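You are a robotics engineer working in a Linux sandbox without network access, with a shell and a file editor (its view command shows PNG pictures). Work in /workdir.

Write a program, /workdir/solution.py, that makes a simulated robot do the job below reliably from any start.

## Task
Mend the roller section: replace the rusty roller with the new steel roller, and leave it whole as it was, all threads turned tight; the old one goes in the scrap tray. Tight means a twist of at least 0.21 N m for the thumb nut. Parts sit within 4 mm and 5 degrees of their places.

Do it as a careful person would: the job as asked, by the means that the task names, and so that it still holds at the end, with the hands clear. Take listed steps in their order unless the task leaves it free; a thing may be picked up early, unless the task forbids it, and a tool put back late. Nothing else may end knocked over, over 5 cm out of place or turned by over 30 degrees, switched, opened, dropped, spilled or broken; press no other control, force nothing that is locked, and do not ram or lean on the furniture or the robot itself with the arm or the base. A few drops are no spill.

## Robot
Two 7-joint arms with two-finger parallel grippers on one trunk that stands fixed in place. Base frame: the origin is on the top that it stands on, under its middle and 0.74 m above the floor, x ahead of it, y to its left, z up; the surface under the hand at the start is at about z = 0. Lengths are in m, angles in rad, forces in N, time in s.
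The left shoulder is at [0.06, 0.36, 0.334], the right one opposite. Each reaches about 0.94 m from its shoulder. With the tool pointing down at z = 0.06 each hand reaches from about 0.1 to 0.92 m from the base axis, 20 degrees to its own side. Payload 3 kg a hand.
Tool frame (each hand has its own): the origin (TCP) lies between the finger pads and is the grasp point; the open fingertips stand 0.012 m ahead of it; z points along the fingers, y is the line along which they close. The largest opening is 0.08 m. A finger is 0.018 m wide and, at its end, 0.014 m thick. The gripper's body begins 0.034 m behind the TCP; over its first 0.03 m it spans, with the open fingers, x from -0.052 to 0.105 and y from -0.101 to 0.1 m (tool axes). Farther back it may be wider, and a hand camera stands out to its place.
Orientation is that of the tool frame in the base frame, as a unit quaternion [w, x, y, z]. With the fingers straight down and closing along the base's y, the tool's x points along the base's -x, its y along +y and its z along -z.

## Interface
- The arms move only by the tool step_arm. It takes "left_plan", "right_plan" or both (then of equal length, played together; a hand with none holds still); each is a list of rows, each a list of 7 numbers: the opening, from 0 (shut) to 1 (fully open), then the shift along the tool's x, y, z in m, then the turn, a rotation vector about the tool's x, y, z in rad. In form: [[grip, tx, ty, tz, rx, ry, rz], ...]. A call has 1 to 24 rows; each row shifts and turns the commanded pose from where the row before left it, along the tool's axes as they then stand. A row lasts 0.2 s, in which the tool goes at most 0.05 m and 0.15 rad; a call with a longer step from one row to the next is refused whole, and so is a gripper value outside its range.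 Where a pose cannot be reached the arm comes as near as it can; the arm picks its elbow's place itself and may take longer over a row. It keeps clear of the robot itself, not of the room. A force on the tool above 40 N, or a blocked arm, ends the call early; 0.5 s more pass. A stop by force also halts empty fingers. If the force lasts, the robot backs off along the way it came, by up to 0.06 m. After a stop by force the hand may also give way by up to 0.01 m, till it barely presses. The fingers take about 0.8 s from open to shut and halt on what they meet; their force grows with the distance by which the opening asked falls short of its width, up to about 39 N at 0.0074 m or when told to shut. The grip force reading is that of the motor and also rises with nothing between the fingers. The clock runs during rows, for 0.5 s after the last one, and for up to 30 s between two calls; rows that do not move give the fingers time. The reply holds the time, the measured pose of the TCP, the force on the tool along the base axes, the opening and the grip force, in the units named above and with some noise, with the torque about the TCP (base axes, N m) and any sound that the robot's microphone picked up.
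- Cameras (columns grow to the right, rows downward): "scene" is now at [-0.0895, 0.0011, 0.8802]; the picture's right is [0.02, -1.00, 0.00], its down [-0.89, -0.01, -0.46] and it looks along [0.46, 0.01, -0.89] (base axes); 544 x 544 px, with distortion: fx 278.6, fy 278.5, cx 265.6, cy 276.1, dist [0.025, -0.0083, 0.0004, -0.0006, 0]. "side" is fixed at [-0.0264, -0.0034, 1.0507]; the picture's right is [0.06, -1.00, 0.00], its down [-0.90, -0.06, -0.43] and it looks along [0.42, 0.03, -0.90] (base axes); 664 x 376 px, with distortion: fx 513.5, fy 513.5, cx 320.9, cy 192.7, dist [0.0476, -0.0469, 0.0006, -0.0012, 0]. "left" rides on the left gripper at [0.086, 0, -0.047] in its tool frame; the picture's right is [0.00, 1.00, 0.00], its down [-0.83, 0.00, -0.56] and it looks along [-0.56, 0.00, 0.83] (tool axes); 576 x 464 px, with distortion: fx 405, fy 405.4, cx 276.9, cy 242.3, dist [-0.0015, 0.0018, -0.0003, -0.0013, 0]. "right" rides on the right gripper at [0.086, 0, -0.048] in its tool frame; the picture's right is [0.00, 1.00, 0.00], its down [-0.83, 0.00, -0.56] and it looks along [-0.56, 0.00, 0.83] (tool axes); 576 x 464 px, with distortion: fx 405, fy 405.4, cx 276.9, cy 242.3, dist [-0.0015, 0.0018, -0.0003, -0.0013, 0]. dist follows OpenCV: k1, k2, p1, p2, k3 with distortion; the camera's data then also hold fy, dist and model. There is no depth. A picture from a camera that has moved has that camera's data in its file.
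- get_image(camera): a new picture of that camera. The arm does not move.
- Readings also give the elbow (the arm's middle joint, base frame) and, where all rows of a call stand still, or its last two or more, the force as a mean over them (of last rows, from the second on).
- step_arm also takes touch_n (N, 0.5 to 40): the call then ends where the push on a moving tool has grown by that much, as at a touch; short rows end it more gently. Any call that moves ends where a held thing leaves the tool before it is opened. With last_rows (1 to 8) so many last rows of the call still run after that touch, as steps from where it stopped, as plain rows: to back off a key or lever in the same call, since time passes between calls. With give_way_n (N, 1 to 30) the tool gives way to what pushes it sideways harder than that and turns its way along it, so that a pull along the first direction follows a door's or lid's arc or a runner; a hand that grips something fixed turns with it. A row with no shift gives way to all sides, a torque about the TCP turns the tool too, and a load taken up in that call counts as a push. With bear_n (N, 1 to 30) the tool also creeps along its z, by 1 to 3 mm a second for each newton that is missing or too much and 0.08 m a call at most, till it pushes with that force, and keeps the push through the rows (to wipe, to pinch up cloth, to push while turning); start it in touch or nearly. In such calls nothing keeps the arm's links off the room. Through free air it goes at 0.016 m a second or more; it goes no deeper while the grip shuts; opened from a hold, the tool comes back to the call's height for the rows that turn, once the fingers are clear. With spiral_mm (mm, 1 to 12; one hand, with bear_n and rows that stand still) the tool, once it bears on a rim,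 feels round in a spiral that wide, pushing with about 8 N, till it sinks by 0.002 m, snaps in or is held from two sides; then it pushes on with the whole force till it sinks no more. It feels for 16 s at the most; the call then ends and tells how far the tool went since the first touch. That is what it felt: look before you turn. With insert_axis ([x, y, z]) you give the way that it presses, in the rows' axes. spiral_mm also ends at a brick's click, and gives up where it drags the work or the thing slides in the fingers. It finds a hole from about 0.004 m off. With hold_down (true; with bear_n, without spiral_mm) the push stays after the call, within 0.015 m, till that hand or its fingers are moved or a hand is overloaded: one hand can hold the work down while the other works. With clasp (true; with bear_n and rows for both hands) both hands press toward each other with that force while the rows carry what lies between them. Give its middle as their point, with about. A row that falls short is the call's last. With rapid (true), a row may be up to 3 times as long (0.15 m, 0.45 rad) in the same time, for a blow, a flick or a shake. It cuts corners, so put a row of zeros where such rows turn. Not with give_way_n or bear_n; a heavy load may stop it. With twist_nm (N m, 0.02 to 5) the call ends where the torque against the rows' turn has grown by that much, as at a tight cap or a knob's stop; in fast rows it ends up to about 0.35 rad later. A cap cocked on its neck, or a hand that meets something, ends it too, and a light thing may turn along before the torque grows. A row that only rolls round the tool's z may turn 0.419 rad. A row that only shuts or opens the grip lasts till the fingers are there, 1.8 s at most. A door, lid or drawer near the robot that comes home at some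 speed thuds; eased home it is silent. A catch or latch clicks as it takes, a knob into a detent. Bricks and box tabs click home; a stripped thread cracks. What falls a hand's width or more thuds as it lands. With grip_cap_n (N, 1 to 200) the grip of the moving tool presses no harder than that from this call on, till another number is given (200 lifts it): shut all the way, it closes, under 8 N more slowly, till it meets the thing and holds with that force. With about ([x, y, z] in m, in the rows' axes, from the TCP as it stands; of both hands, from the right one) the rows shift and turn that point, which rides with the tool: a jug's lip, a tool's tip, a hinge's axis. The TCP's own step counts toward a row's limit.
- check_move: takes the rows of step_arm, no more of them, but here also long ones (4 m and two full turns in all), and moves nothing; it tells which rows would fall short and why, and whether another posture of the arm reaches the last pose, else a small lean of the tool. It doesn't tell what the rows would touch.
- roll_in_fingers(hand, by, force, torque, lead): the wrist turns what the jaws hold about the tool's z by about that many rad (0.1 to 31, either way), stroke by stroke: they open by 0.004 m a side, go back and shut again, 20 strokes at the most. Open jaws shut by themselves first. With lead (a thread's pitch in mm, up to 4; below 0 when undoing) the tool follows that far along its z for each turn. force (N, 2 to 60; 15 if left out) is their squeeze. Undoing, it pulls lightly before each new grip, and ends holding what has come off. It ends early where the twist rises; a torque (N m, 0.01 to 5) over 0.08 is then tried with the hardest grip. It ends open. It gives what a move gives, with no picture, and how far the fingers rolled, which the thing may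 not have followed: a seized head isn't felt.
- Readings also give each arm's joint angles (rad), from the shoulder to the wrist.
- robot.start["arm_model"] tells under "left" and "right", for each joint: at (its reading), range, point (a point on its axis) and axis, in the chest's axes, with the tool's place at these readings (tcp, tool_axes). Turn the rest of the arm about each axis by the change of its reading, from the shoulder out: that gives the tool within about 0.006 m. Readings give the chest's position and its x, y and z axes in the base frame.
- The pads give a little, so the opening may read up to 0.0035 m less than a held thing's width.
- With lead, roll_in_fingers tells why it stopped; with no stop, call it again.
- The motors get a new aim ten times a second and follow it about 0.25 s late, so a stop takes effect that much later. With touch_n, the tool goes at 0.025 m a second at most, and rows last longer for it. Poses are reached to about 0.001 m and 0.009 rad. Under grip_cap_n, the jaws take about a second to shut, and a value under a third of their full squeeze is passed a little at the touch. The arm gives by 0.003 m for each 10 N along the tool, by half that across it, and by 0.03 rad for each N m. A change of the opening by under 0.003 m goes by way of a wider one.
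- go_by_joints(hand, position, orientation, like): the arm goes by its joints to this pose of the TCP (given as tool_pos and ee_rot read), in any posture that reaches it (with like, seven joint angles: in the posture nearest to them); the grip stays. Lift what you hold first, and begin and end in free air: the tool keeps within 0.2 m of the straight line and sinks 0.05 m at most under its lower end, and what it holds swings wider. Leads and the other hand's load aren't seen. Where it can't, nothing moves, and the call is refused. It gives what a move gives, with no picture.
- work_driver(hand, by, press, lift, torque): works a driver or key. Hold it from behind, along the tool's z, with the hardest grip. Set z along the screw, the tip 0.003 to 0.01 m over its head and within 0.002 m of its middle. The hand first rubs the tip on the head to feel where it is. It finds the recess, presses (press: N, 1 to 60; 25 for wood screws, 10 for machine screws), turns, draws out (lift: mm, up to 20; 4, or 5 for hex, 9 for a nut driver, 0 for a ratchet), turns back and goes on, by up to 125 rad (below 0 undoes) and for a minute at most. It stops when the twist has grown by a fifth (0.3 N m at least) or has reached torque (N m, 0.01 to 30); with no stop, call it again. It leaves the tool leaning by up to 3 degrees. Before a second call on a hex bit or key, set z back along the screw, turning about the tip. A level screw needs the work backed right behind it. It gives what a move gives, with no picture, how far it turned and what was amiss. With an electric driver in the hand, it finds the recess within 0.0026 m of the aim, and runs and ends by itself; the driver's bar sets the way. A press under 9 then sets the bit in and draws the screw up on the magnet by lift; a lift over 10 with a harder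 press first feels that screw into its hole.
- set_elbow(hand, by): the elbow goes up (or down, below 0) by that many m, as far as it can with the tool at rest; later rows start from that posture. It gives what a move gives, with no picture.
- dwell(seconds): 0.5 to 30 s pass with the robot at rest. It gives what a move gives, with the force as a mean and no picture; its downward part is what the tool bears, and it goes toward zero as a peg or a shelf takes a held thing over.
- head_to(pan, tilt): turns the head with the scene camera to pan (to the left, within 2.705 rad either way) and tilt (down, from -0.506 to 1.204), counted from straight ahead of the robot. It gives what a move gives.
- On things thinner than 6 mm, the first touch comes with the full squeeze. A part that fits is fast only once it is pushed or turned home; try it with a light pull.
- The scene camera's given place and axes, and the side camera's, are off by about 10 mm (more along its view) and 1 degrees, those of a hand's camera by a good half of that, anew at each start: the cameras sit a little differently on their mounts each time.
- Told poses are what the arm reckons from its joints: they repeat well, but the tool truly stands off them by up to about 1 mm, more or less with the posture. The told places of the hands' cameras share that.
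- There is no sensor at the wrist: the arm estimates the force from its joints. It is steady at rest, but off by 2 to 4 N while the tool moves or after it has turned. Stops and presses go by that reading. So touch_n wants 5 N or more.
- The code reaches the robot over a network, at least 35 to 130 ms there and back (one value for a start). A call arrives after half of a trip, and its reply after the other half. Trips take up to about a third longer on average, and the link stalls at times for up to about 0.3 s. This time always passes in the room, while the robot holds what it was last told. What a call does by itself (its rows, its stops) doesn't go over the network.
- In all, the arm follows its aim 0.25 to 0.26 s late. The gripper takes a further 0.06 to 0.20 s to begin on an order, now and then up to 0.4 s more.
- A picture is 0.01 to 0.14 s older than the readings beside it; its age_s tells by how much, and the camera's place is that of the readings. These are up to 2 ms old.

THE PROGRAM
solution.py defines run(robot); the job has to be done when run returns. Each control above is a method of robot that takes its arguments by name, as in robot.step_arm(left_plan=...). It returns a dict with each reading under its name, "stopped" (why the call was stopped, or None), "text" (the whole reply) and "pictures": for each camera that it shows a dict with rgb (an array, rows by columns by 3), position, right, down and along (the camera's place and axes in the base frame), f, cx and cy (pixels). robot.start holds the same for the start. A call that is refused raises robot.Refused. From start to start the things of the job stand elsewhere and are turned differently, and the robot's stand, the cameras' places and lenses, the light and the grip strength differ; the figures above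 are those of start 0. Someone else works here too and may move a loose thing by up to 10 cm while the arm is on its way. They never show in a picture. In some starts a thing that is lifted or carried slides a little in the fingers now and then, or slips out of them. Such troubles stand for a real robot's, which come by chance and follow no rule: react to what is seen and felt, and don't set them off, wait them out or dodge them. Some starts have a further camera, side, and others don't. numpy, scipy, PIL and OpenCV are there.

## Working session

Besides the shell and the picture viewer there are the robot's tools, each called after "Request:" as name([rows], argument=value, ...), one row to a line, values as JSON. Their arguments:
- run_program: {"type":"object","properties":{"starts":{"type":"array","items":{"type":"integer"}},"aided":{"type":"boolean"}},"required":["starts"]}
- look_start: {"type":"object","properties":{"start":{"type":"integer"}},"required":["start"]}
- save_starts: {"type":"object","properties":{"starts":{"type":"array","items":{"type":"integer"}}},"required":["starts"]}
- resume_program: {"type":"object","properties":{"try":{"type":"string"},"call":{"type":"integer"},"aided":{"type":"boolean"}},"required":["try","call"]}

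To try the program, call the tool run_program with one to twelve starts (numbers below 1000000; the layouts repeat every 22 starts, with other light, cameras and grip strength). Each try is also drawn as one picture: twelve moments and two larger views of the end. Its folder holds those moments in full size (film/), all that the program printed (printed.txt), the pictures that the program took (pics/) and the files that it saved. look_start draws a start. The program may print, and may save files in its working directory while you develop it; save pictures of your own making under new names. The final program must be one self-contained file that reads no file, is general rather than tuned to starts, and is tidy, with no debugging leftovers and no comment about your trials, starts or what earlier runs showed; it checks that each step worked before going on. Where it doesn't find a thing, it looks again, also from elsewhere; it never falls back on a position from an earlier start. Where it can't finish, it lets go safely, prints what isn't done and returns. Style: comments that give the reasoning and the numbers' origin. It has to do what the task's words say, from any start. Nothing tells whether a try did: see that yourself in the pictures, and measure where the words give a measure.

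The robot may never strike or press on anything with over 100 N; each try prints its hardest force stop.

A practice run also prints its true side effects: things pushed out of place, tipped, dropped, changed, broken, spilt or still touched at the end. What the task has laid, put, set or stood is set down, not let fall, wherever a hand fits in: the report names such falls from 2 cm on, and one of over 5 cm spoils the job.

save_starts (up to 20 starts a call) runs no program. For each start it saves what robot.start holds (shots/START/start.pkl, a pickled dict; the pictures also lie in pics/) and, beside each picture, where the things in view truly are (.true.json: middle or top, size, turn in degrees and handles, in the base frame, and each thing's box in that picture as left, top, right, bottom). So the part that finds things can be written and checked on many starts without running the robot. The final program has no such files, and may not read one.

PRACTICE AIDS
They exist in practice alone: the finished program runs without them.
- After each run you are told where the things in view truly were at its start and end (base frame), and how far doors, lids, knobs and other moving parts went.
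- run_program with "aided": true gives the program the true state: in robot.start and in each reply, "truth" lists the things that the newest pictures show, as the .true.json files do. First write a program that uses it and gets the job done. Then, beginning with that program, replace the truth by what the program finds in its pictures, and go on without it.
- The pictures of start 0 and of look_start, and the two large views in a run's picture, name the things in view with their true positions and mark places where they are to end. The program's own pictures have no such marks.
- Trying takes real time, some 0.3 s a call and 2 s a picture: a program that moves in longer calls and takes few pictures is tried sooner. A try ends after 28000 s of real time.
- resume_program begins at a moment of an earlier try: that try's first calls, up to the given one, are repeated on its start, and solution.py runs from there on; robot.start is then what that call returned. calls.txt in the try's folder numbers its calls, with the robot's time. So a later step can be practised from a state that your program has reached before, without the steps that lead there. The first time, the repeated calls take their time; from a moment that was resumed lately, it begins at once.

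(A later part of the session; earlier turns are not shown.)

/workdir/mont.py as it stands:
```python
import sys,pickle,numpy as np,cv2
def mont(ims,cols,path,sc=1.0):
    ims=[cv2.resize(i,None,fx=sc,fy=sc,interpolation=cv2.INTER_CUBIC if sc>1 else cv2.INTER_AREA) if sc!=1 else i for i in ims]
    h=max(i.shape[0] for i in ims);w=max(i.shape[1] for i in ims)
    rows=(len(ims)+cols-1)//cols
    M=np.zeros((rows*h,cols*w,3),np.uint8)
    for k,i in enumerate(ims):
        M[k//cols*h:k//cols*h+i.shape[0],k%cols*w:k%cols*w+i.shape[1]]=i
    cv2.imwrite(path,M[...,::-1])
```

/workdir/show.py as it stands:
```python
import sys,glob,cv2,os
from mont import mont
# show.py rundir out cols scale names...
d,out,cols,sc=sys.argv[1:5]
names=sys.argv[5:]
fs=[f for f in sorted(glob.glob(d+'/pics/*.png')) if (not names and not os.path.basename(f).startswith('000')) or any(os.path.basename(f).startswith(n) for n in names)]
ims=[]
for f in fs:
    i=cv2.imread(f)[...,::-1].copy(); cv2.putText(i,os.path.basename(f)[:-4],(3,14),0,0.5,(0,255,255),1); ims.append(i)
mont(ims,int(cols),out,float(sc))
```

```bash
cd /workdir; for s in 1 4 13 21; do echo == $s; grep -v '^cal' runs/010_start$s/printed.txt | cut -c1-900; done; python3 - <<'E'
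import pickle,numpy as np,cv2
from mont import mont
ims=[]
for s in (1,4,13,19,21,5):
    D=pickle.load(open(f'runs/010_start{s}/data.pkl','rb'))
    ims.append(D[0]['pic']['rgb'][100:400].copy())
    print(s,[(t['name'],t['centre'],t['yaw']) for t in D[0]['truth'] if 'tray' in t['name']])
mont(ims,2,'v/a.png',1.7)
E
```

```text
== 1
home left t 4.9 [0.286  0.7506 0.3601] yaw 1.052 [-0.002 -0.001] F [-1.1 -2.8  1.1] gap 0.08 0.0 q [-0.286 -0.41  -0.689  2.325 -0.283  1.159  0.234]
home right t 8.4 [ 0.2839 -0.7499  0.3592] yaw -1.054 [-0.006  0.006] F [ 2.  -3.  -0.7] gap 0.08 0.0 q [-0.55  -0.351 -0.461  2.332 -0.162  1.136  0.136]
roller far right t 51.5 [0.1751 0.1659 0.2784] yaw 1.294 [0.004 0.005] F [ 1.   0.4 -0.2] gap 0.08 0.1 q [ 0.606  0.047  0.756  2.169 -0.044  0.944  0.094]
roller near right t 52.4 [0.1752 0.1657 0.2783] yaw 1.291 [0.003 0.002] F [0.  1.  0.5] gap 0.08 0.1 q [ 0.606  0.045  0.756  2.173 -0.042  0.939  0.094]
{'stopped': None, 'text': 'right hand would fall short: row 1, 2 (row 1: the arm would meet the other arm; short by 0.263 m and 0.035 rad; no clear posture reaches the last pose from here)', 'right hand would fall short': 'row 1, 2 (row 1: the arm would meet the other arm; short by 0.263 m and 0.035 rad; no clear posture reaches the last pose from here)', 'pictures': {}}
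at right t 55.5 [0.1752 0.1668 0.2771] yaw 1.291 [0.003 0.002] F [1.2 1.8 0.8] gap 0.064 0.0 q [ 0.607  0.051  0.756  2.171 -0.047  0.937  0.098]
[0.19353273 0.25703965 0.028     ] 1.3264502315156903
shut right t 57.2 [0.1752 0.1668 0.2771] yaw 1.291 [0.003 0.002] F [1.3 1.8 0.8] gap 0.0 34.9 q [ 0.607  0.051  0.756  2.171 -0.047  0.937  0.098]
held right t 59.4 [0.1753 0.1667 0.2783] yaw 1.291 [0.003 0.002] F [1.5 2.1 0.8] gap 0.0 34.9 q [ 0.607  0.049  0.756  2.169 -0.045  0.939  0.096]
[{'name': 'steel roller', 'centre': [0.202, 0.291, 0.028], 'size': [0.236, 0.04, 0.04], 'yaw': -104.0, 'tilt': 0, 'foot_top_z': [0.008, 0.048]}] []
held over right t 63.4 [ 0.243  -0.0682  0.1148] yaw 1.501 [-0.003 -0.008] F [1.1 1.2 0.8] gap 0.0 34.5 q [ 0.391 -0.12   0.681  2.899  0.253  0.34  -0.67 ]
[]
== 4
home left t 4.4 [0.2869 0.7498 0.3601] yaw 1.043 [-0.002 -0.001] F [-0.7  0.4 -1.7] gap 0.0801 0.2 q [-0.572 -0.347 -0.433  2.334 -0.161  1.129  0.131]
home right t 9.4 [ 0.284  -0.7499  0.3596] yaw -1.049 [0.    0.004] F [ 1.6 -3.3  0.3] gap 0.0801 0.1 q [-0.211 -0.442 -0.756  2.323 -0.323  1.175  0.262]
roller far right t 41.9 [0.3198 0.333  0.2793] yaw 2.168 [-0.007  0.004] F [-0.3  3.2  0. ] gap 0.0801 0.0 q [ 0.78   0.791  0.682  1.185 -0.478  1.33  -0.74 ]
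roller near right t 44.5 [0.2935 0.3741 0.1654] yaw 2.163 [0.005 0.002] F [-0.3  2.9 -0.5] gap 0.0801 0.2 q [ 0.672  1.326  1.281  1.038 -1.216  1.456 -0.508]
{'stopped': None, 'text': 'right hand would fall short: row 1, 2 (row 1: the arm would meet the other arm; short by 0.138 m and 0.0 rad; no clear posture reaches the last pose from here)', 'right hand would fall short': 'row 1, 2 (row 1: the arm would meet the other arm; short by 0.138 m and 0.0 rad; no clear posture reaches the last pose from here)', 'pictures': {}}
at right t 47.0 [0.2933 0.3741 0.1653] yaw 2.163 [0.005 0.002] F [-0.1  2.9 -1.1] gap 0.0641 0.0 q [ 0.672  1.326  1.281  1.04  -1.216  1.454 -0.508]
[0.27557175 0.39898368 0.028     ] 2.1642082724729685
shut right t 48.8 [0.2934 0.3741 0.1652] yaw 2.163 [0.005 0.002] F [ 0.   2.8 -1.1] gap 0.0 29.9 q [ 0.672  1.326  1.281  1.04  -1.216  1.454 -0.508]
held right t 51.9 [0.2938 0.374  0.2454] yaw 2.163 [-0.003 -0.005] F [-1.3  3.9  0.3] gap 0.0 30.0 q [ 0.707  1.225  1.304  0.956 -1.134  1.56  -0.548]
[{'name': 'steel roller', 'centre': [0.256, 0.428, 0.028], 'size': [0.236, 0.04, 0.04], 'yaw': -56.0, 'tilt': 0, 'foot_top_z': [0.008, 0.048]}] []
held over right t 55.9 [0.2448 0.0894 0.1154] yaw 1.734 [0.003 0.   ] F [-0.8  2.4 -0.3] gap 0.0 30.4 q [-0.241  1.134  1.415  2.334 -1.342  1.168  0.278]
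[]
== 13
home left t 3.7 [0.2849 0.7505 0.3603] yaw 1.050 [ 0.001 -0.002] F [ 1.2  0.2 -0.4] gap 0.0801 0.1 q [-0.513 -0.36  -0.49   2.332 -0.182  1.134  0.15 ]
home right t 8.8 [ 0.2861 -0.7501  0.3602] yaw -1.052 [0.005 0.001] F [ 0.3 -0.2 -0.2] gap 0.0801 0.1 q [-0.45  -0.368 -0.543  2.328 -0.211  1.141  0.18 ]
roller far right t 38.5 [0.233  0.2147 0.2495] yaw 0.605 [-0.003 -0.003] F [-1.2  0.5  2.1] gap 0.0801 0.0 q [ 0.627  0.307  0.695  1.972 -0.239  0.942  0.834]
roller near right t 39.3 [0.2332 0.2156 0.2483] yaw 0.603 [-0.004  0.001] F [-0.8 -0.1  3.4] gap 0.0801 0.1 q [ 0.628  0.312  0.693  1.969 -0.243  0.942  0.838]
{'stopped': None, 'text': 'right hand would fall short: row 1, 2 (row 1: the arm would meet the other arm; short by 0.234 m and 0.349 rad; no clear posture reaches the last pose from here)', 'right hand would fall short': 'row 1, 2 (row 1: the arm would meet the other arm; short by 0.234 m and 0.349 rad; no clear posture reaches the last pose from here)', 'pictures': {}}
at right t 41.5 [0.2322 0.2155 0.2471] yaw 0.614 [-0.004 -0.001] F [-0.4 -0.4  2.9] gap 0.0641 0.1 q [ 0.628  0.312  0.695  1.97  -0.244  0.939  0.831]
[0.19992482 0.30032968 0.028     ] 0.959931088596881
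shut right t 43.2 [0.2323 0.2164 0.2474] yaw 0.614 [-0.004 -0.001] F [0.  0.  2.2] gap 0.0 26.2 q [ 0.63   0.316  0.693  1.967 -0.246  0.941  0.833]
held right t 45.4 [0.2323 0.2164 0.2474] yaw 0.614 [-0.004 -0.001] F [-0.1 -0.2  2. ] gap 0.0 26.5 q [ 0.63   0.316  0.693  1.967 -0.246  0.941  0.833]
[{'name': 'steel roller', 'centre': [0.22, 0.329, 0.028], 'size': [0.236, 0.04, 0.04], 'yaw': -125.0, 'tilt': 0, 'foot_top_z': [0.008, 0.048]}] []
held over right t 48.8 [0.3252 0.0336 0.1146] yaw 1.608 [0.006 0.   ] F [1.2 1.3 3.2] gap 0.0 26.7 q [ 0.105  0.293  0.817  2.47  -0.461  0.508 -0.298]
[]
== 21
home left t 5.6 [0.2853 0.7488 0.36  ] yaw 1.047 [-0.002 -0.001] F [ 2.1 -3.5  0.7] gap 0.08 0.0 q [-0.297 -0.415 -0.677  2.332 -0.283  1.155  0.232]
home right t 9.9 [ 0.2855 -0.7493  0.36  ] yaw -1.049 [0. 0.] F [-0.5 -0.4  2. ] gap 0.08 0.2 q [-0.572 -0.349 -0.435  2.335 -0.161  1.131  0.134]
roller far right t 54.4 [0.1389 0.0456 0.2801] yaw 1.568 [0.    0.003] F [-1.4 -0.1 -2.4] gap 0.08 0.1 q [ 0.801 -0.4    0.569  2.567  0.262  0.937 -0.393]
roller near right t 56.1 [0.1358 0.1046 0.13  ] yaw 1.574 [ 0.    -0.003] F [-1.8 -0.3 -2.3] gap 0.08 0.0 q [ 7.260e-01  1.820e-01  6.540e-01  2.498e+00 -2.270e-01  5.080e-01
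 -2.000e-03]
{'stopped': None, 'text': 'right hand would fall short: row 2 (row 2: the arm is stretched; short by 0.07 m and 0.0 rad; no clear posture reaches the last pose from here)', 'right hand would fall short': 'row 2 (row 2: the arm is stretched; short by 0.07 m and 0.0 rad; no clear posture reaches the last pose from here)', 'pictures': {}}
at right t 58.9 [0.1365 0.1258 0.0223] yaw 1.568 [-0.    -0.003] F [-1.3  0.7 -0.8] gap 0.064 0.1 q [ 0.946  0.531  0.379  2.354 -0.592  0.339  0.274]
[0.136 0.125 0.02 ] 1.5707963267948966
shut right t 60.5 [0.1363 0.1251 0.0227] yaw 1.568 [-0.    -0.006] F [-1.8  1.8 -0.8] gap 0.0394 44.7 q [ 0.946  0.529  0.379  2.356 -0.593  0.337  0.276]
held right t 63.3 [0.1365 0.1252 0.1027] yaw 1.571 [0.    0.006] F [-1.5  1.2 -6.4] gap 0.0394 45.0 q [ 0.789  0.318  0.583  2.414 -0.374  0.494  0.11 ]
[] [{'name': 'steel roller', 'centre': [0.137, 0.159, 0.1], 'size': [0.236, 0.04, 0.04], 'yaw': -90.0, 'tilt': 124, 'foot_top_z': [0.071, 0.128]}]
held over right t 66.8 [ 0.3568 -0.0616  0.1157] yaw 1.555 [ 0.001 -0.001] F [-0.9  1.5 -6.7] gap 0.0394 45.2 q [ 0.283  0.084  0.487  2.663 -0.099  0.403 -0.695]
[{'name': 'steel roller', 'centre': [0.357, -0.028, 0.113], 'size': [0.236, 0.04, 0.04], 'yaw': -91.0, 'tilt': 124, 'foot_top_z': [0.085, 0.141]}]Traceback (most recent call last):
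  File "<stdin>", line 7, in <module>
KeyError: 'centre'
```

View /workdir/v/a.png

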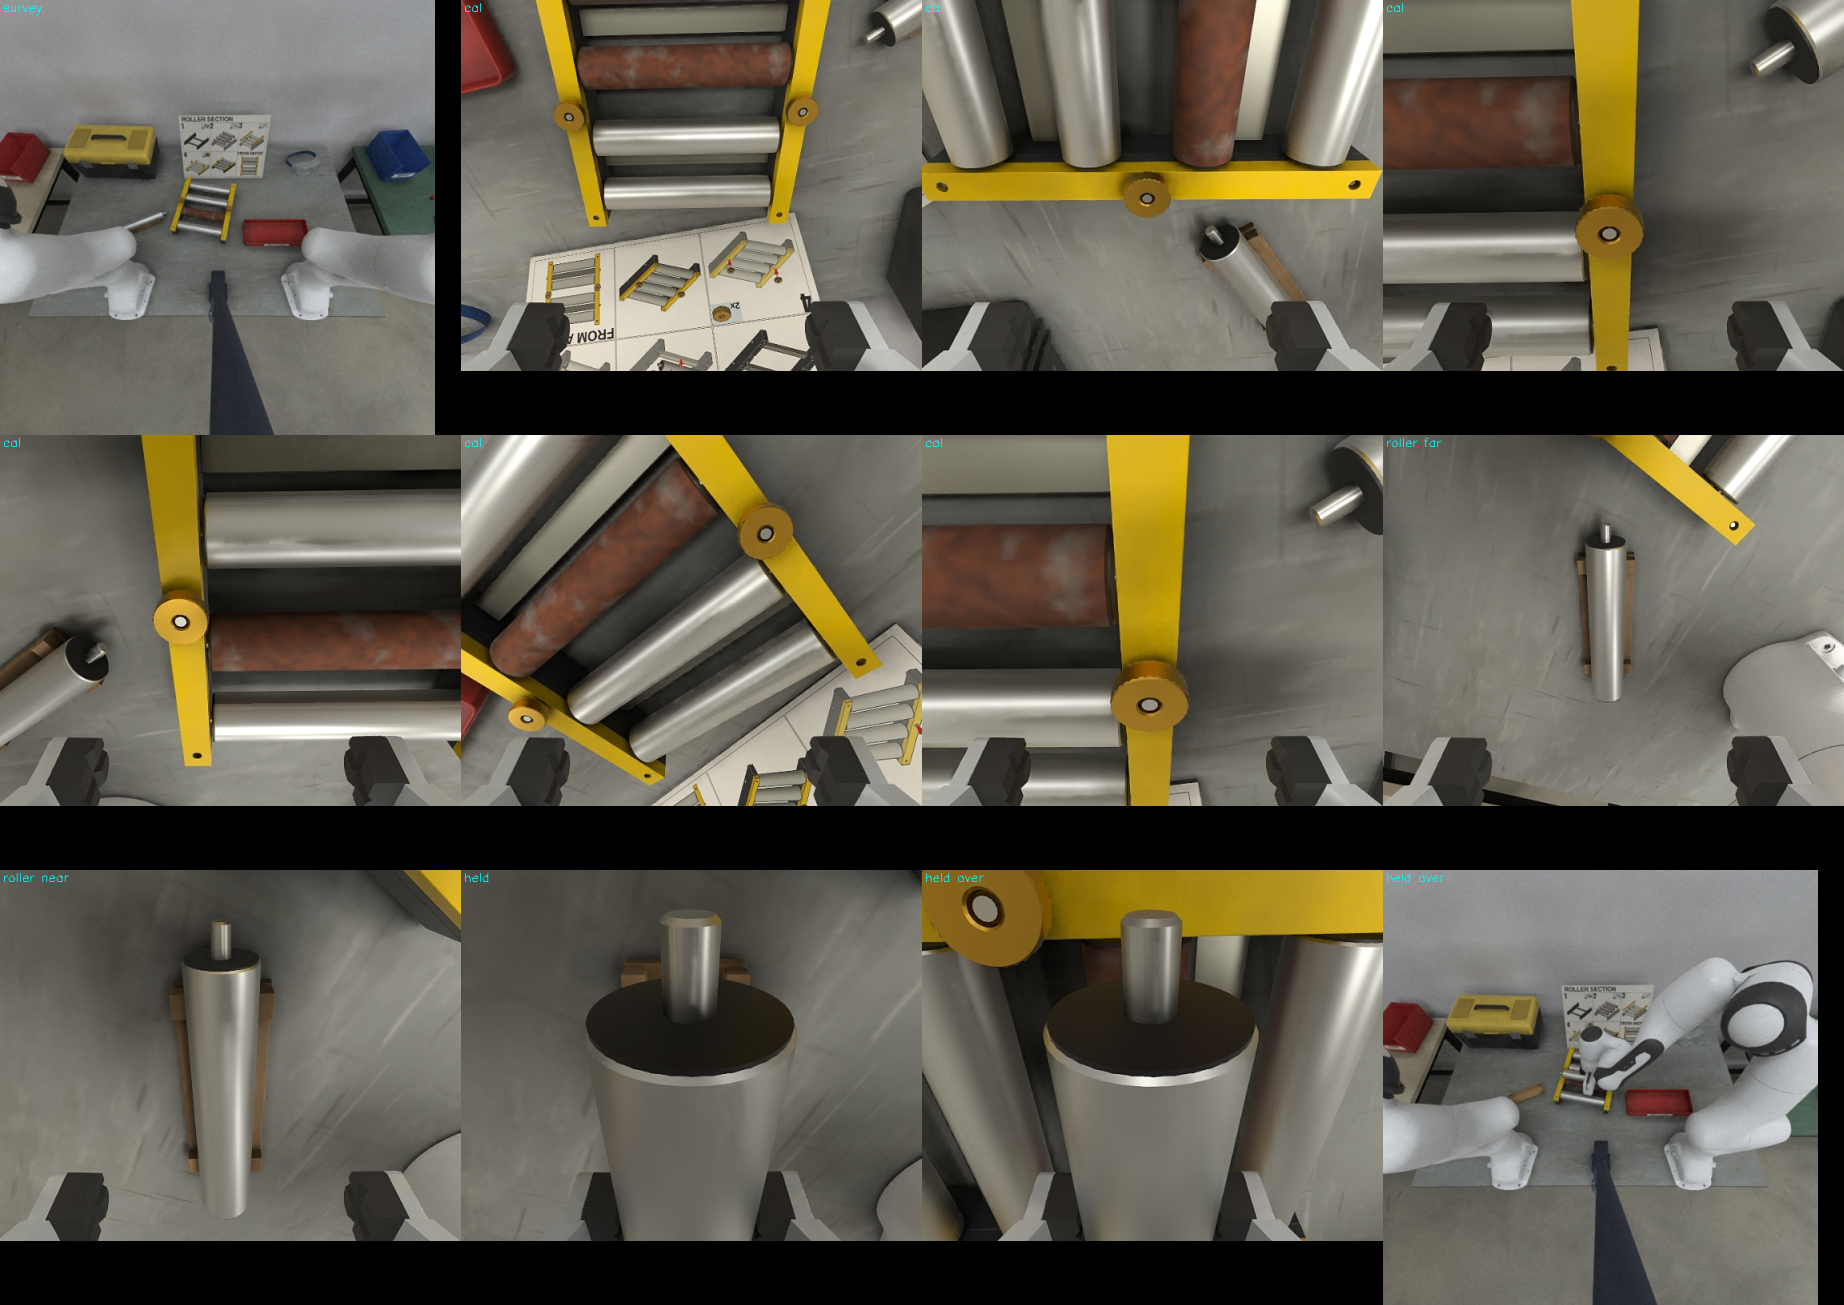

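```bash
cd /workdir; python3 - <<'E'
import pickle,numpy as np,cv2
from mont import mont
ims=[]
for s in (1,4,13,19,21,5):
    D=pickle.load(open(f'runs/010_start{s}/data.pkl','rb'))
    ims.append(D[0]['pic']['rgb'][120:400].copy())
    print(s,[(t['name'],t.get('centre'),t.get('yaw')) for t in D[0]['truth'] if 'tray' in t['name']])
mont(ims,2,'v/a.png',1.7)
E
ls runs/006_start0/pics runs/007_start0/pics | grep png | tr '\n' ' '; python3 show.py runs/006_start0 v/b.png 4 0.8
```

```text
1 [('scrap tray', None, -90.0)]
4 [('scrap tray', None, -90.0)]
13 [('scrap tray', None, -90.0)]
19 [('scrap tray', None, -90.0)]
21 [('scrap tray', None, -90.0)]
5 [('scrap tray', None, -90.0)]
063_right.png 071_right.png 073_right.png 075_right.png 082_right.png 086_right.png 088_right.png 093_right.png 095_right.png 097_right.png 100_right.png 102_right.png 104_right.png 106_right.png 109_right.png 110_right.png 145_right.png 147_right.png 150_right.png 157_right.png 159_right.png 
```

View /workdir/v/a.png

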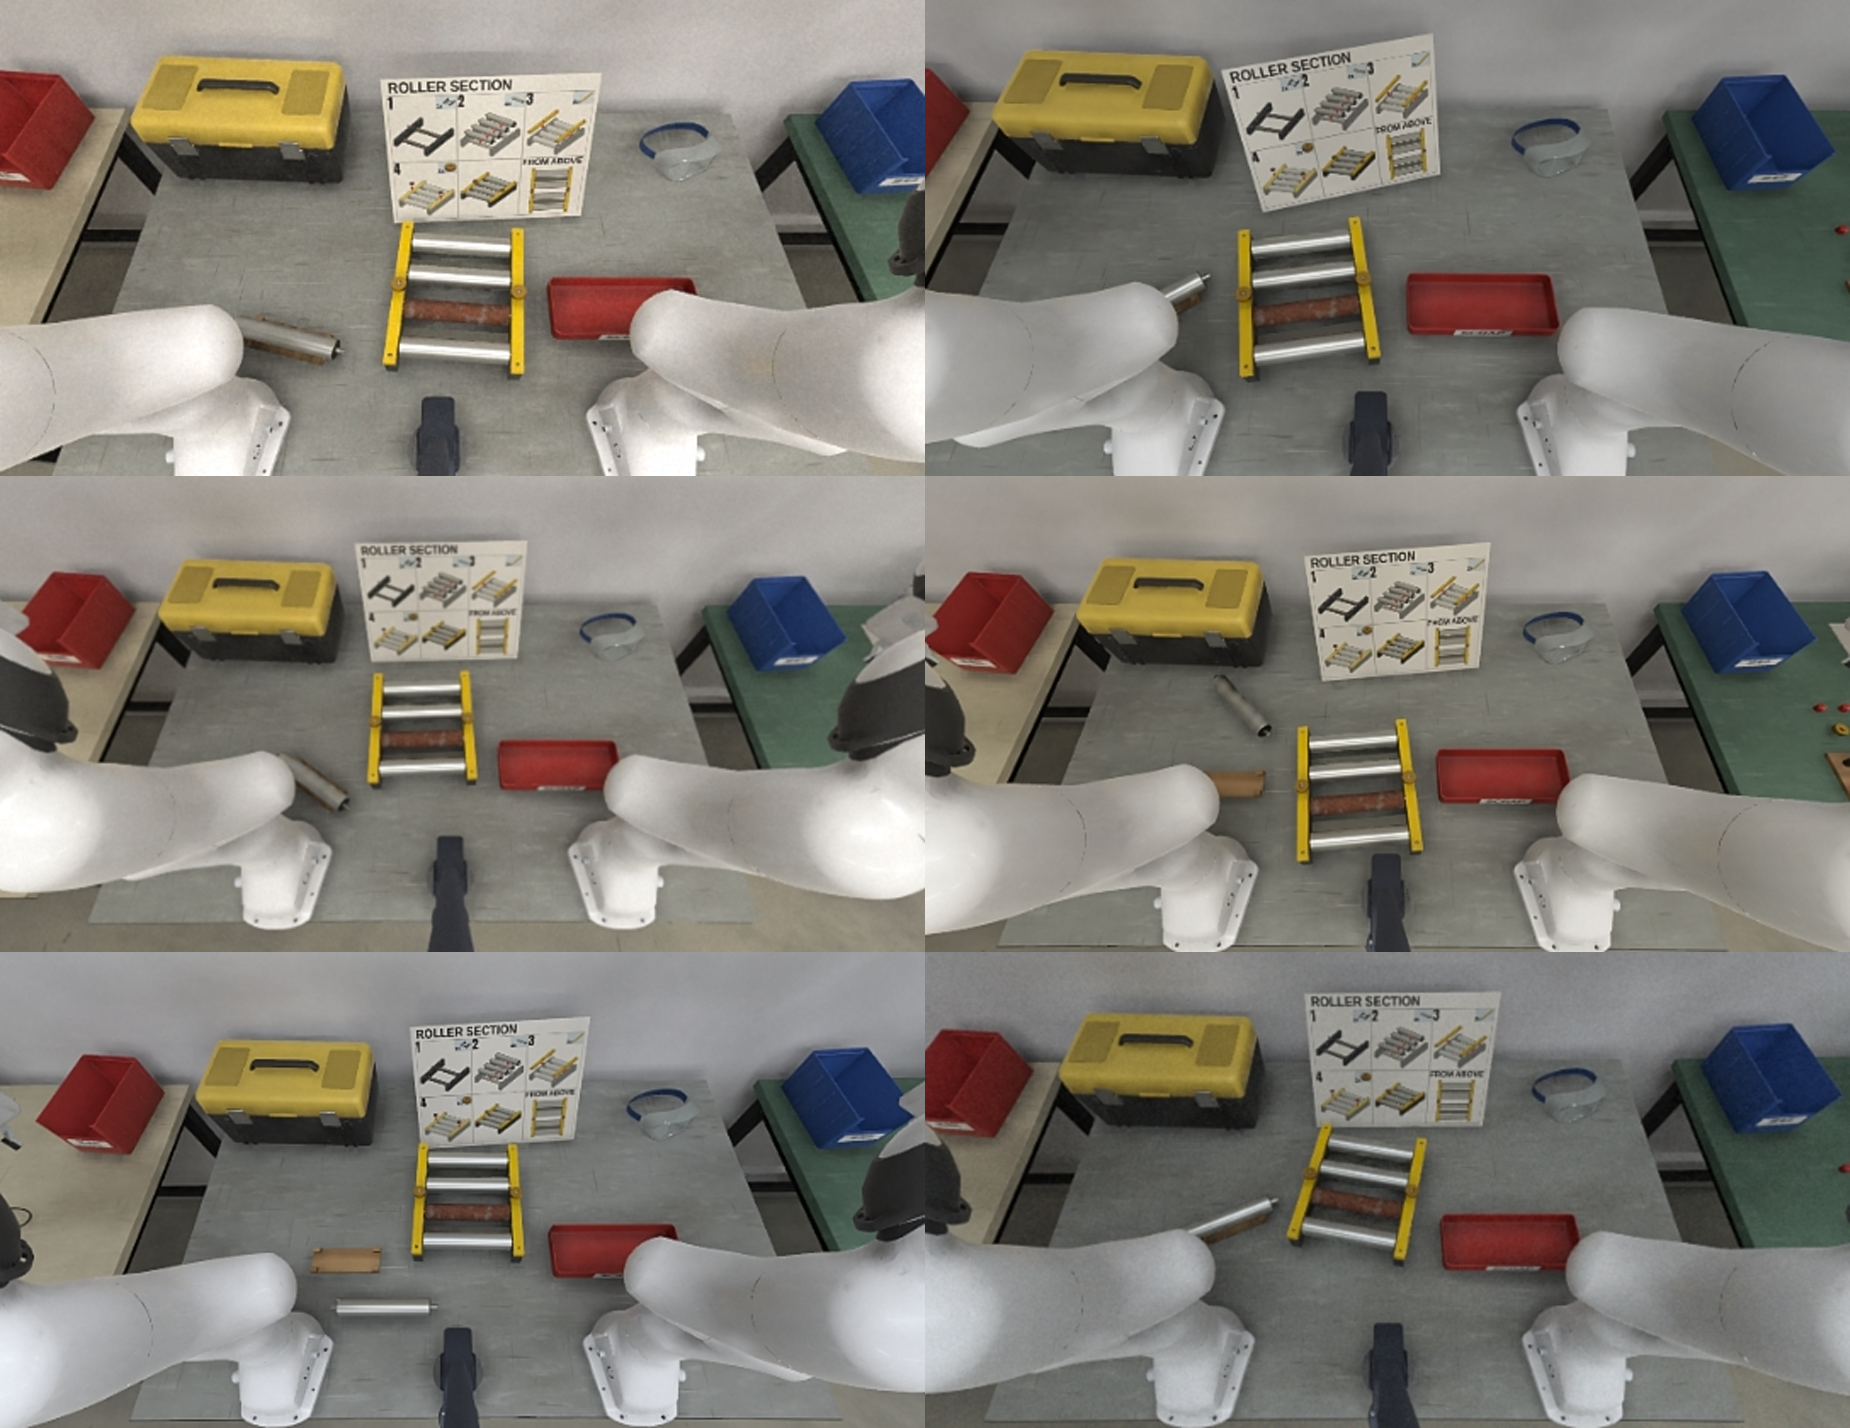

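View /workdir/v/b.png

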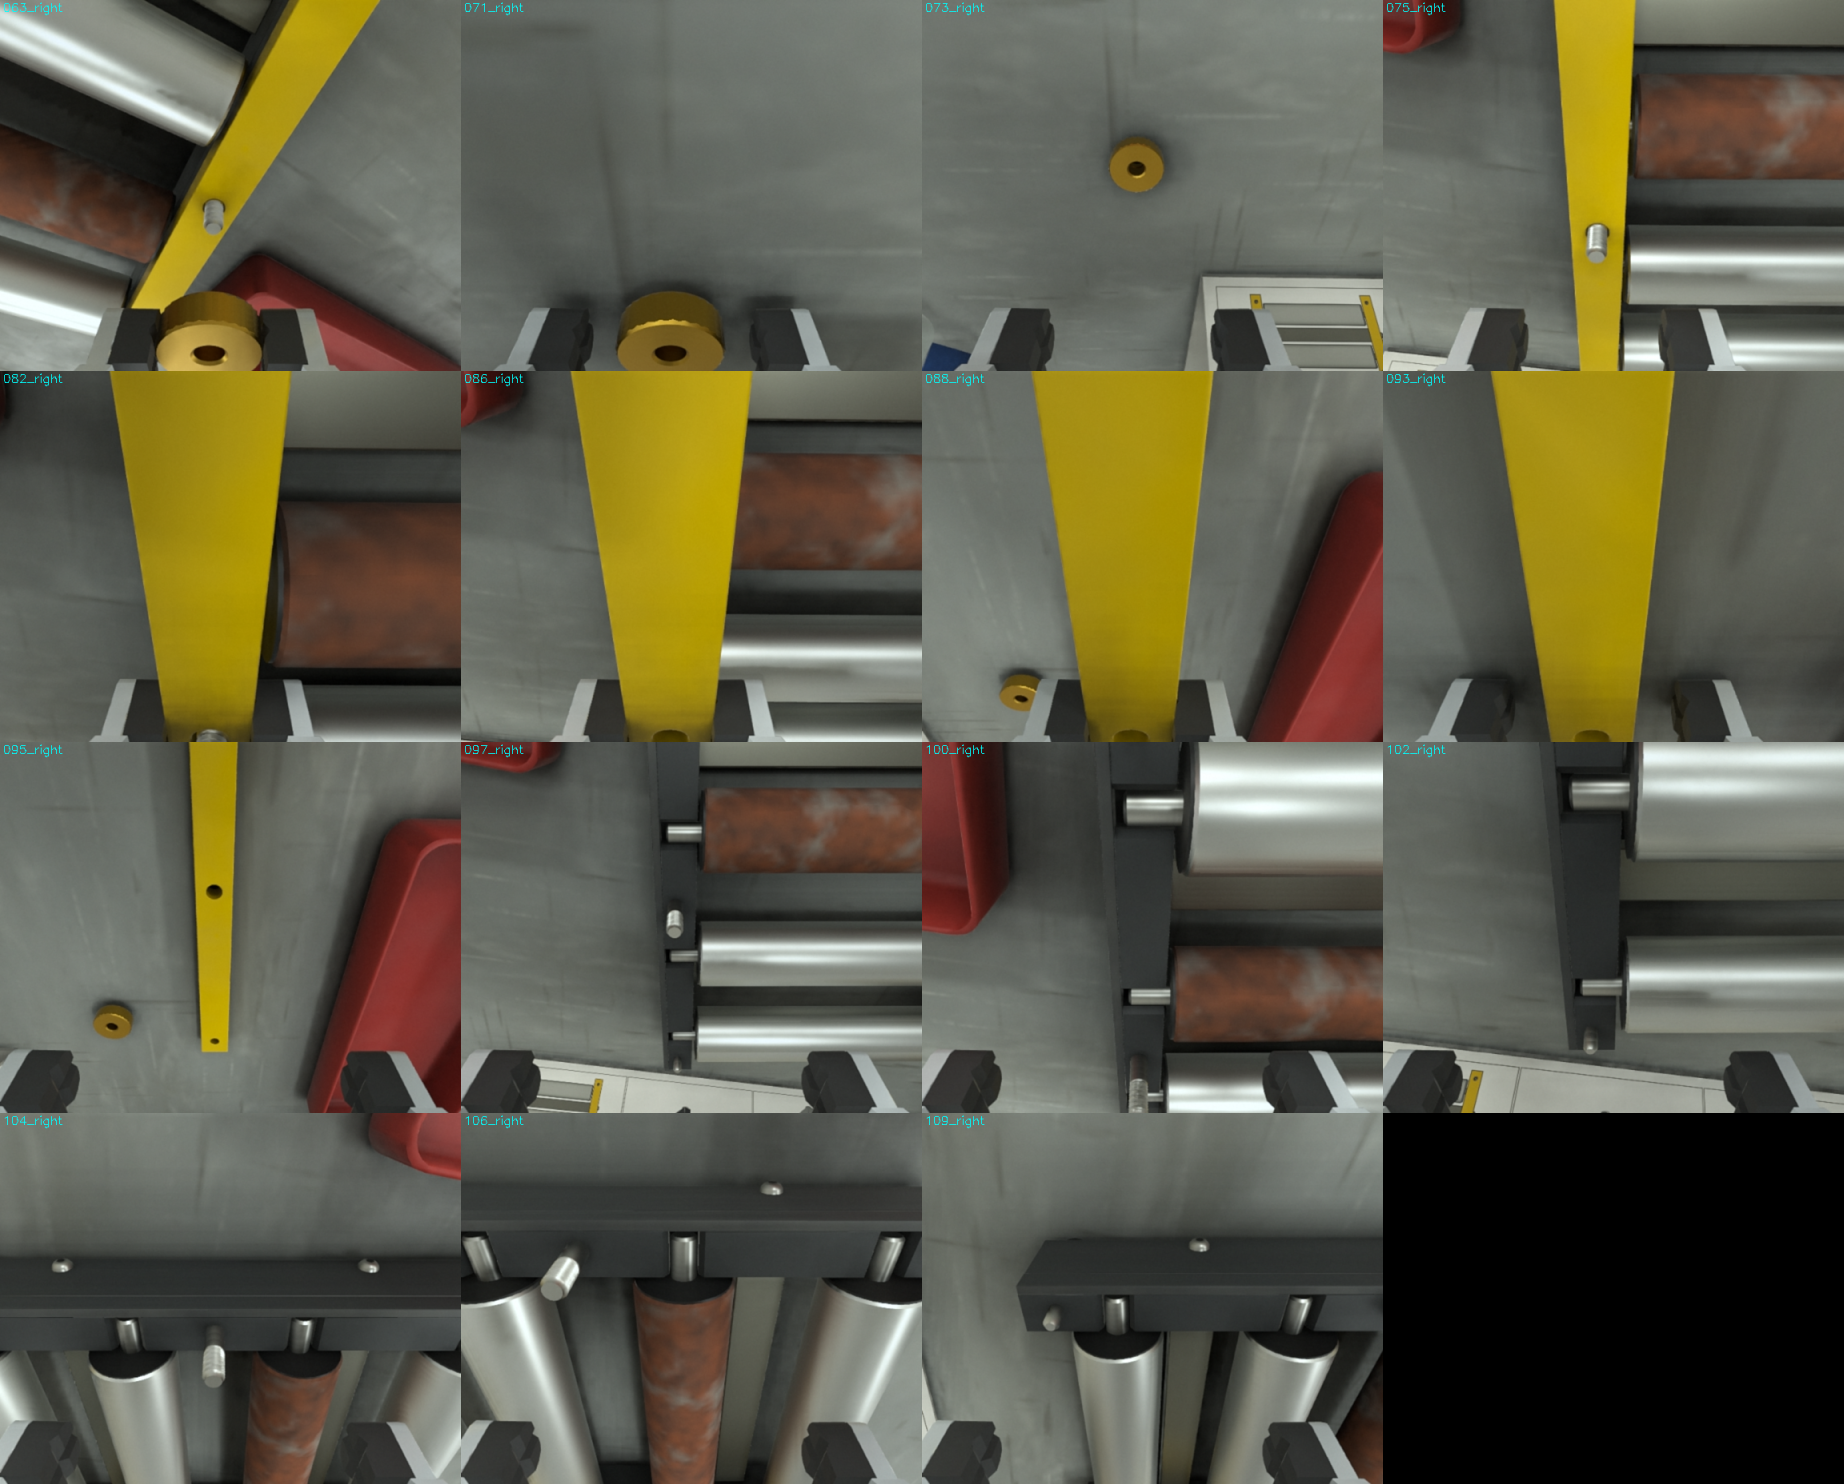

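```bash
cd /workdir; cat > lib2.py <<'E'
import numpy as np, cv2, pickle
from scipy.spatial.transform import Rotation

def turn(vector):
    return Rotation.from_rotvec(vector).as_matrix()
def about_z(angle):
    return turn([0,0,angle])
def wrap(a):
    return (a+np.pi)%(2*np.pi)-np.pi
DOWN=np.diag([-1.0,1.0,-1.0])
def axes(yaw,lean=(0,0)):
    return about_z(yaw)@DOWN@turn([lean[0],lean[1],0])
PARKED=np.array([-2.5,0,0,1.85,0,1.29,-0.785])

class Arm:
    def __init__(self,robot,side):
        self.robot,self.side=robot,side
        self.sign=1 if side=='left' else -1
        self.model=robot.start['arm_model'][side]
        self.chest=np.array(robot.start['chest position'])
        self.shoulder=np.array(self.model['point'][1])+self.chest
        self.read(robot.start); self.grip=min(1.0,self.gap/0.08)
    def fk(self,q):
        m=self.model
        R,t=np.eye(3),np.zeros(3)
        for point,axis,by in zip(m['point'],m['axis'],np.array(q)-m['at']):
            Q=turn(np.array(axis)/np.linalg.norm(axis)*by)
            t,R=t+R@(point-Q@point),R@Q
        return R@m['tcp']+t+self.chest,R@np.array(m['tool_axes']).T
    def read(self,reply):
        self.reply=reply
        w,x,y,z=reply[self.side+'_ee_rot']
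        self.pos=np.array(reply[self.side+'_tool_pos']); self.R=Rotation.from_quat([x,y,z,w]).as_matrix()
        self.gap=reply[self.side+'_finger_gap']; self.joints=np.array(reply[self.side+'_joint angles'])
        self.force=np.array(reply[self.side+'_wrist_force'])
        yaw=np.arctan2(-self.R[0,1],self.R[1,1])
        rough=self.bearing(self.pos)+self.sign*self.joints[6]
        self.yaw=rough+wrap(yaw-rough)
        self.lean=Rotation.from_matrix(axes(self.yaw).T@self.R).as_rotvec()[:2]
    def bearing(self,p):
        return np.arctan2(p[1]-self.shoulder[1],p[0]-self.shoulder[0])
    def wind(self,p,yaw):
        mid=self.bearing(p)-self.sign*0.785
        return mid+wrap(yaw-mid)
    def play(self,rows,**o):
        for i in range(0,len(rows),24):
            rep=self.robot.step_arm(**{self.side+'_plan':[[float(v) for v in r] for r in rows[i:i+24]]},**o)
            self.read(rep)
            if rep['stopped']:
                print('STOPPED',rep['stopped']); return rep['stopped']
    def rows(self,way,step=0.045,rate=0.14):
        p,yaw,lean=self.pos,self.yaw,self.lean
        R=self.R; at=p; out=[]
        for q,y2,l2 in way:
            q=np.array(q,float); l2=np.array(l2,float)
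            n=int(np.ceil(max(np.linalg.norm(q-p)/step,np.hypot(y2-yaw,np.linalg.norm(l2-lean))/rate,1)))
            for k in range(1,n+1):
                s=k/n
                pk=p+(q-p)*s; Rk=axes(yaw+(y2-yaw)*s,lean+(l2-lean)*s)
                out.append([self.grip,*(R.T@(pk-at)),*Rotation.from_matrix(R.T@Rk).as_rotvec()])
                at,R=pk,Rk
            p,yaw,lean=q,y2,l2
        return out
    def check(self,way):
        rows=self.rows([(p,self.wind(p,y),l) for p,y,l in way],step=1,rate=2)
        return self.robot.check_move(**{self.side+'_plan':[[float(x) for x in r] for r in rows]})['text']
    def go(self,p,yaw=None,lean=(0,0),grip=None,step=0.045,**o):
        if grip is not None: self.grip=grip
        yaw=self.yaw if yaw is None else self.wind(p,yaw)
        return self.play(self.rows([(p,yaw,lean)],step),**o)
    def jaws(self,grip,hold=1):
        self.grip=grip
        return self.play([[grip,0,0,0,0,0,0]]*(1+hold))
    def swing(self,q):
        q0=self.joints; n=int(np.ceil(abs(q[0]-q0[0])/1.3+1e-6))
        for k in range(1,n+1):
            qk=q0+(q-q0)*k/n
            p,R=self.fk(qk); x,y,z,w=Rotation.from_matrix(R).as_quat()
            self.read(self.robot.go_by_joints(hand=self.side,position=p.tolist(),orientation=[w,x,y,z],like=qk.tolist()))
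    def log(self,tag):
        print(tag,self.side,'t',self.reply['t'],self.pos,'yaw %.3f'%self.yaw,np.round(self.lean,3),'F',self.force,'gap',self.gap,self.reply[self.side+'_finger_force'],'q',np.round(self.joints,2))
E
cat > ex9.py <<'E'
def run(robot):
    A={s:Arm(robot,s) for s in ('left','right')}
    DATA=[]
    def shot(cam,tag):
        r=robot.get_image(camera=cam)
        a=A.get(cam)
        DATA.append(dict(tag=tag,cam=cam,pic=r['pictures'][cam],truth=r['truth'],pos=None if a is None else a.pos,R=None if a is None else a.R,gap=None if a is None else a.gap))
        return r['truth']
    for a in A.values():
        a.go([a.pos[0],a.pos[1],0.4]); a.swing(PARKED); a.log('parked')
    robot.head_to(pan=0,tilt=1.1)
    T=shot('scene','survey')
    for pan in (1.9,-1.9):
        robot.head_to(pan=pan,tilt=0.7); shot('scene','round')
    robot.head_to(pan=0,tilt=1.1)
    fr=[t for t in T if t['name']=='roller section frame'][0]
    c=np.array(fr['centre'])*[1,1,0]; phi=np.radians(fr['yaw']+90)
    new=[t for t in T+robot.start['truth'] if t['name']=='steel roller' and t['centre'][2]<0.04][0]
    tray=[t for t in T if t['name']=='scrap tray'][0]; print(tray)
    tc=np.array(tray.get('centre') or tray.get('top'))*[1,1,0]+[0,0,0.024]
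    for side,p,psi0 in (('right',np.array(new['centre']),np.radians(new['yaw'])),('left',tc,np.radians(tray['yaw']))):
        a=A[side]
        q=PARKED.copy(); q[0]=-a.sign*a.bearing(c); a.swing(q); a.log('ready')
        psi=psi0 if np.cos(psi0-a.bearing(p))>0 else psi0+np.pi
        a.go(c+[0,0,0.2],psi); a.log('over frame')
        d=np.array([np.cos(psi),np.sin(psi),0])
        best=None
        for off,lx in ((0.03,0),(0.03,0.15),(0.03,0.3),(0.05,0),(0.05,0.15),(0.05,0.3)):
            g=p-off*d+[0,0,0.003]; l=(a.sign*lx,0)
            way=[(g-0.1*d+[0,0,0.11],psi,l),(g+[0,0,0.1],psi,l),(g,psi,l)]
            t=a.check(way); print(off,lx,t[:170])
            if 'every' in t and best is None: best=way
        if best:
            for k,(pp,y,l) in enumerate(best[:2]):
                a.go(pp,y,l); a.log('way'); shot(side,'way%d'%k)
            shot('scene','reach')
            a.go(*best[0]); a.go(c+[0,0,0.2])
        a.go(c+[0,0,0.4]); a.swing(PARKED)
    pickle.dump(DATA,open('data.pkl','wb'))
    for k in range(30): print()
E
cat lib2.py ex9.py > solution.py
```

```text
(no output)
```

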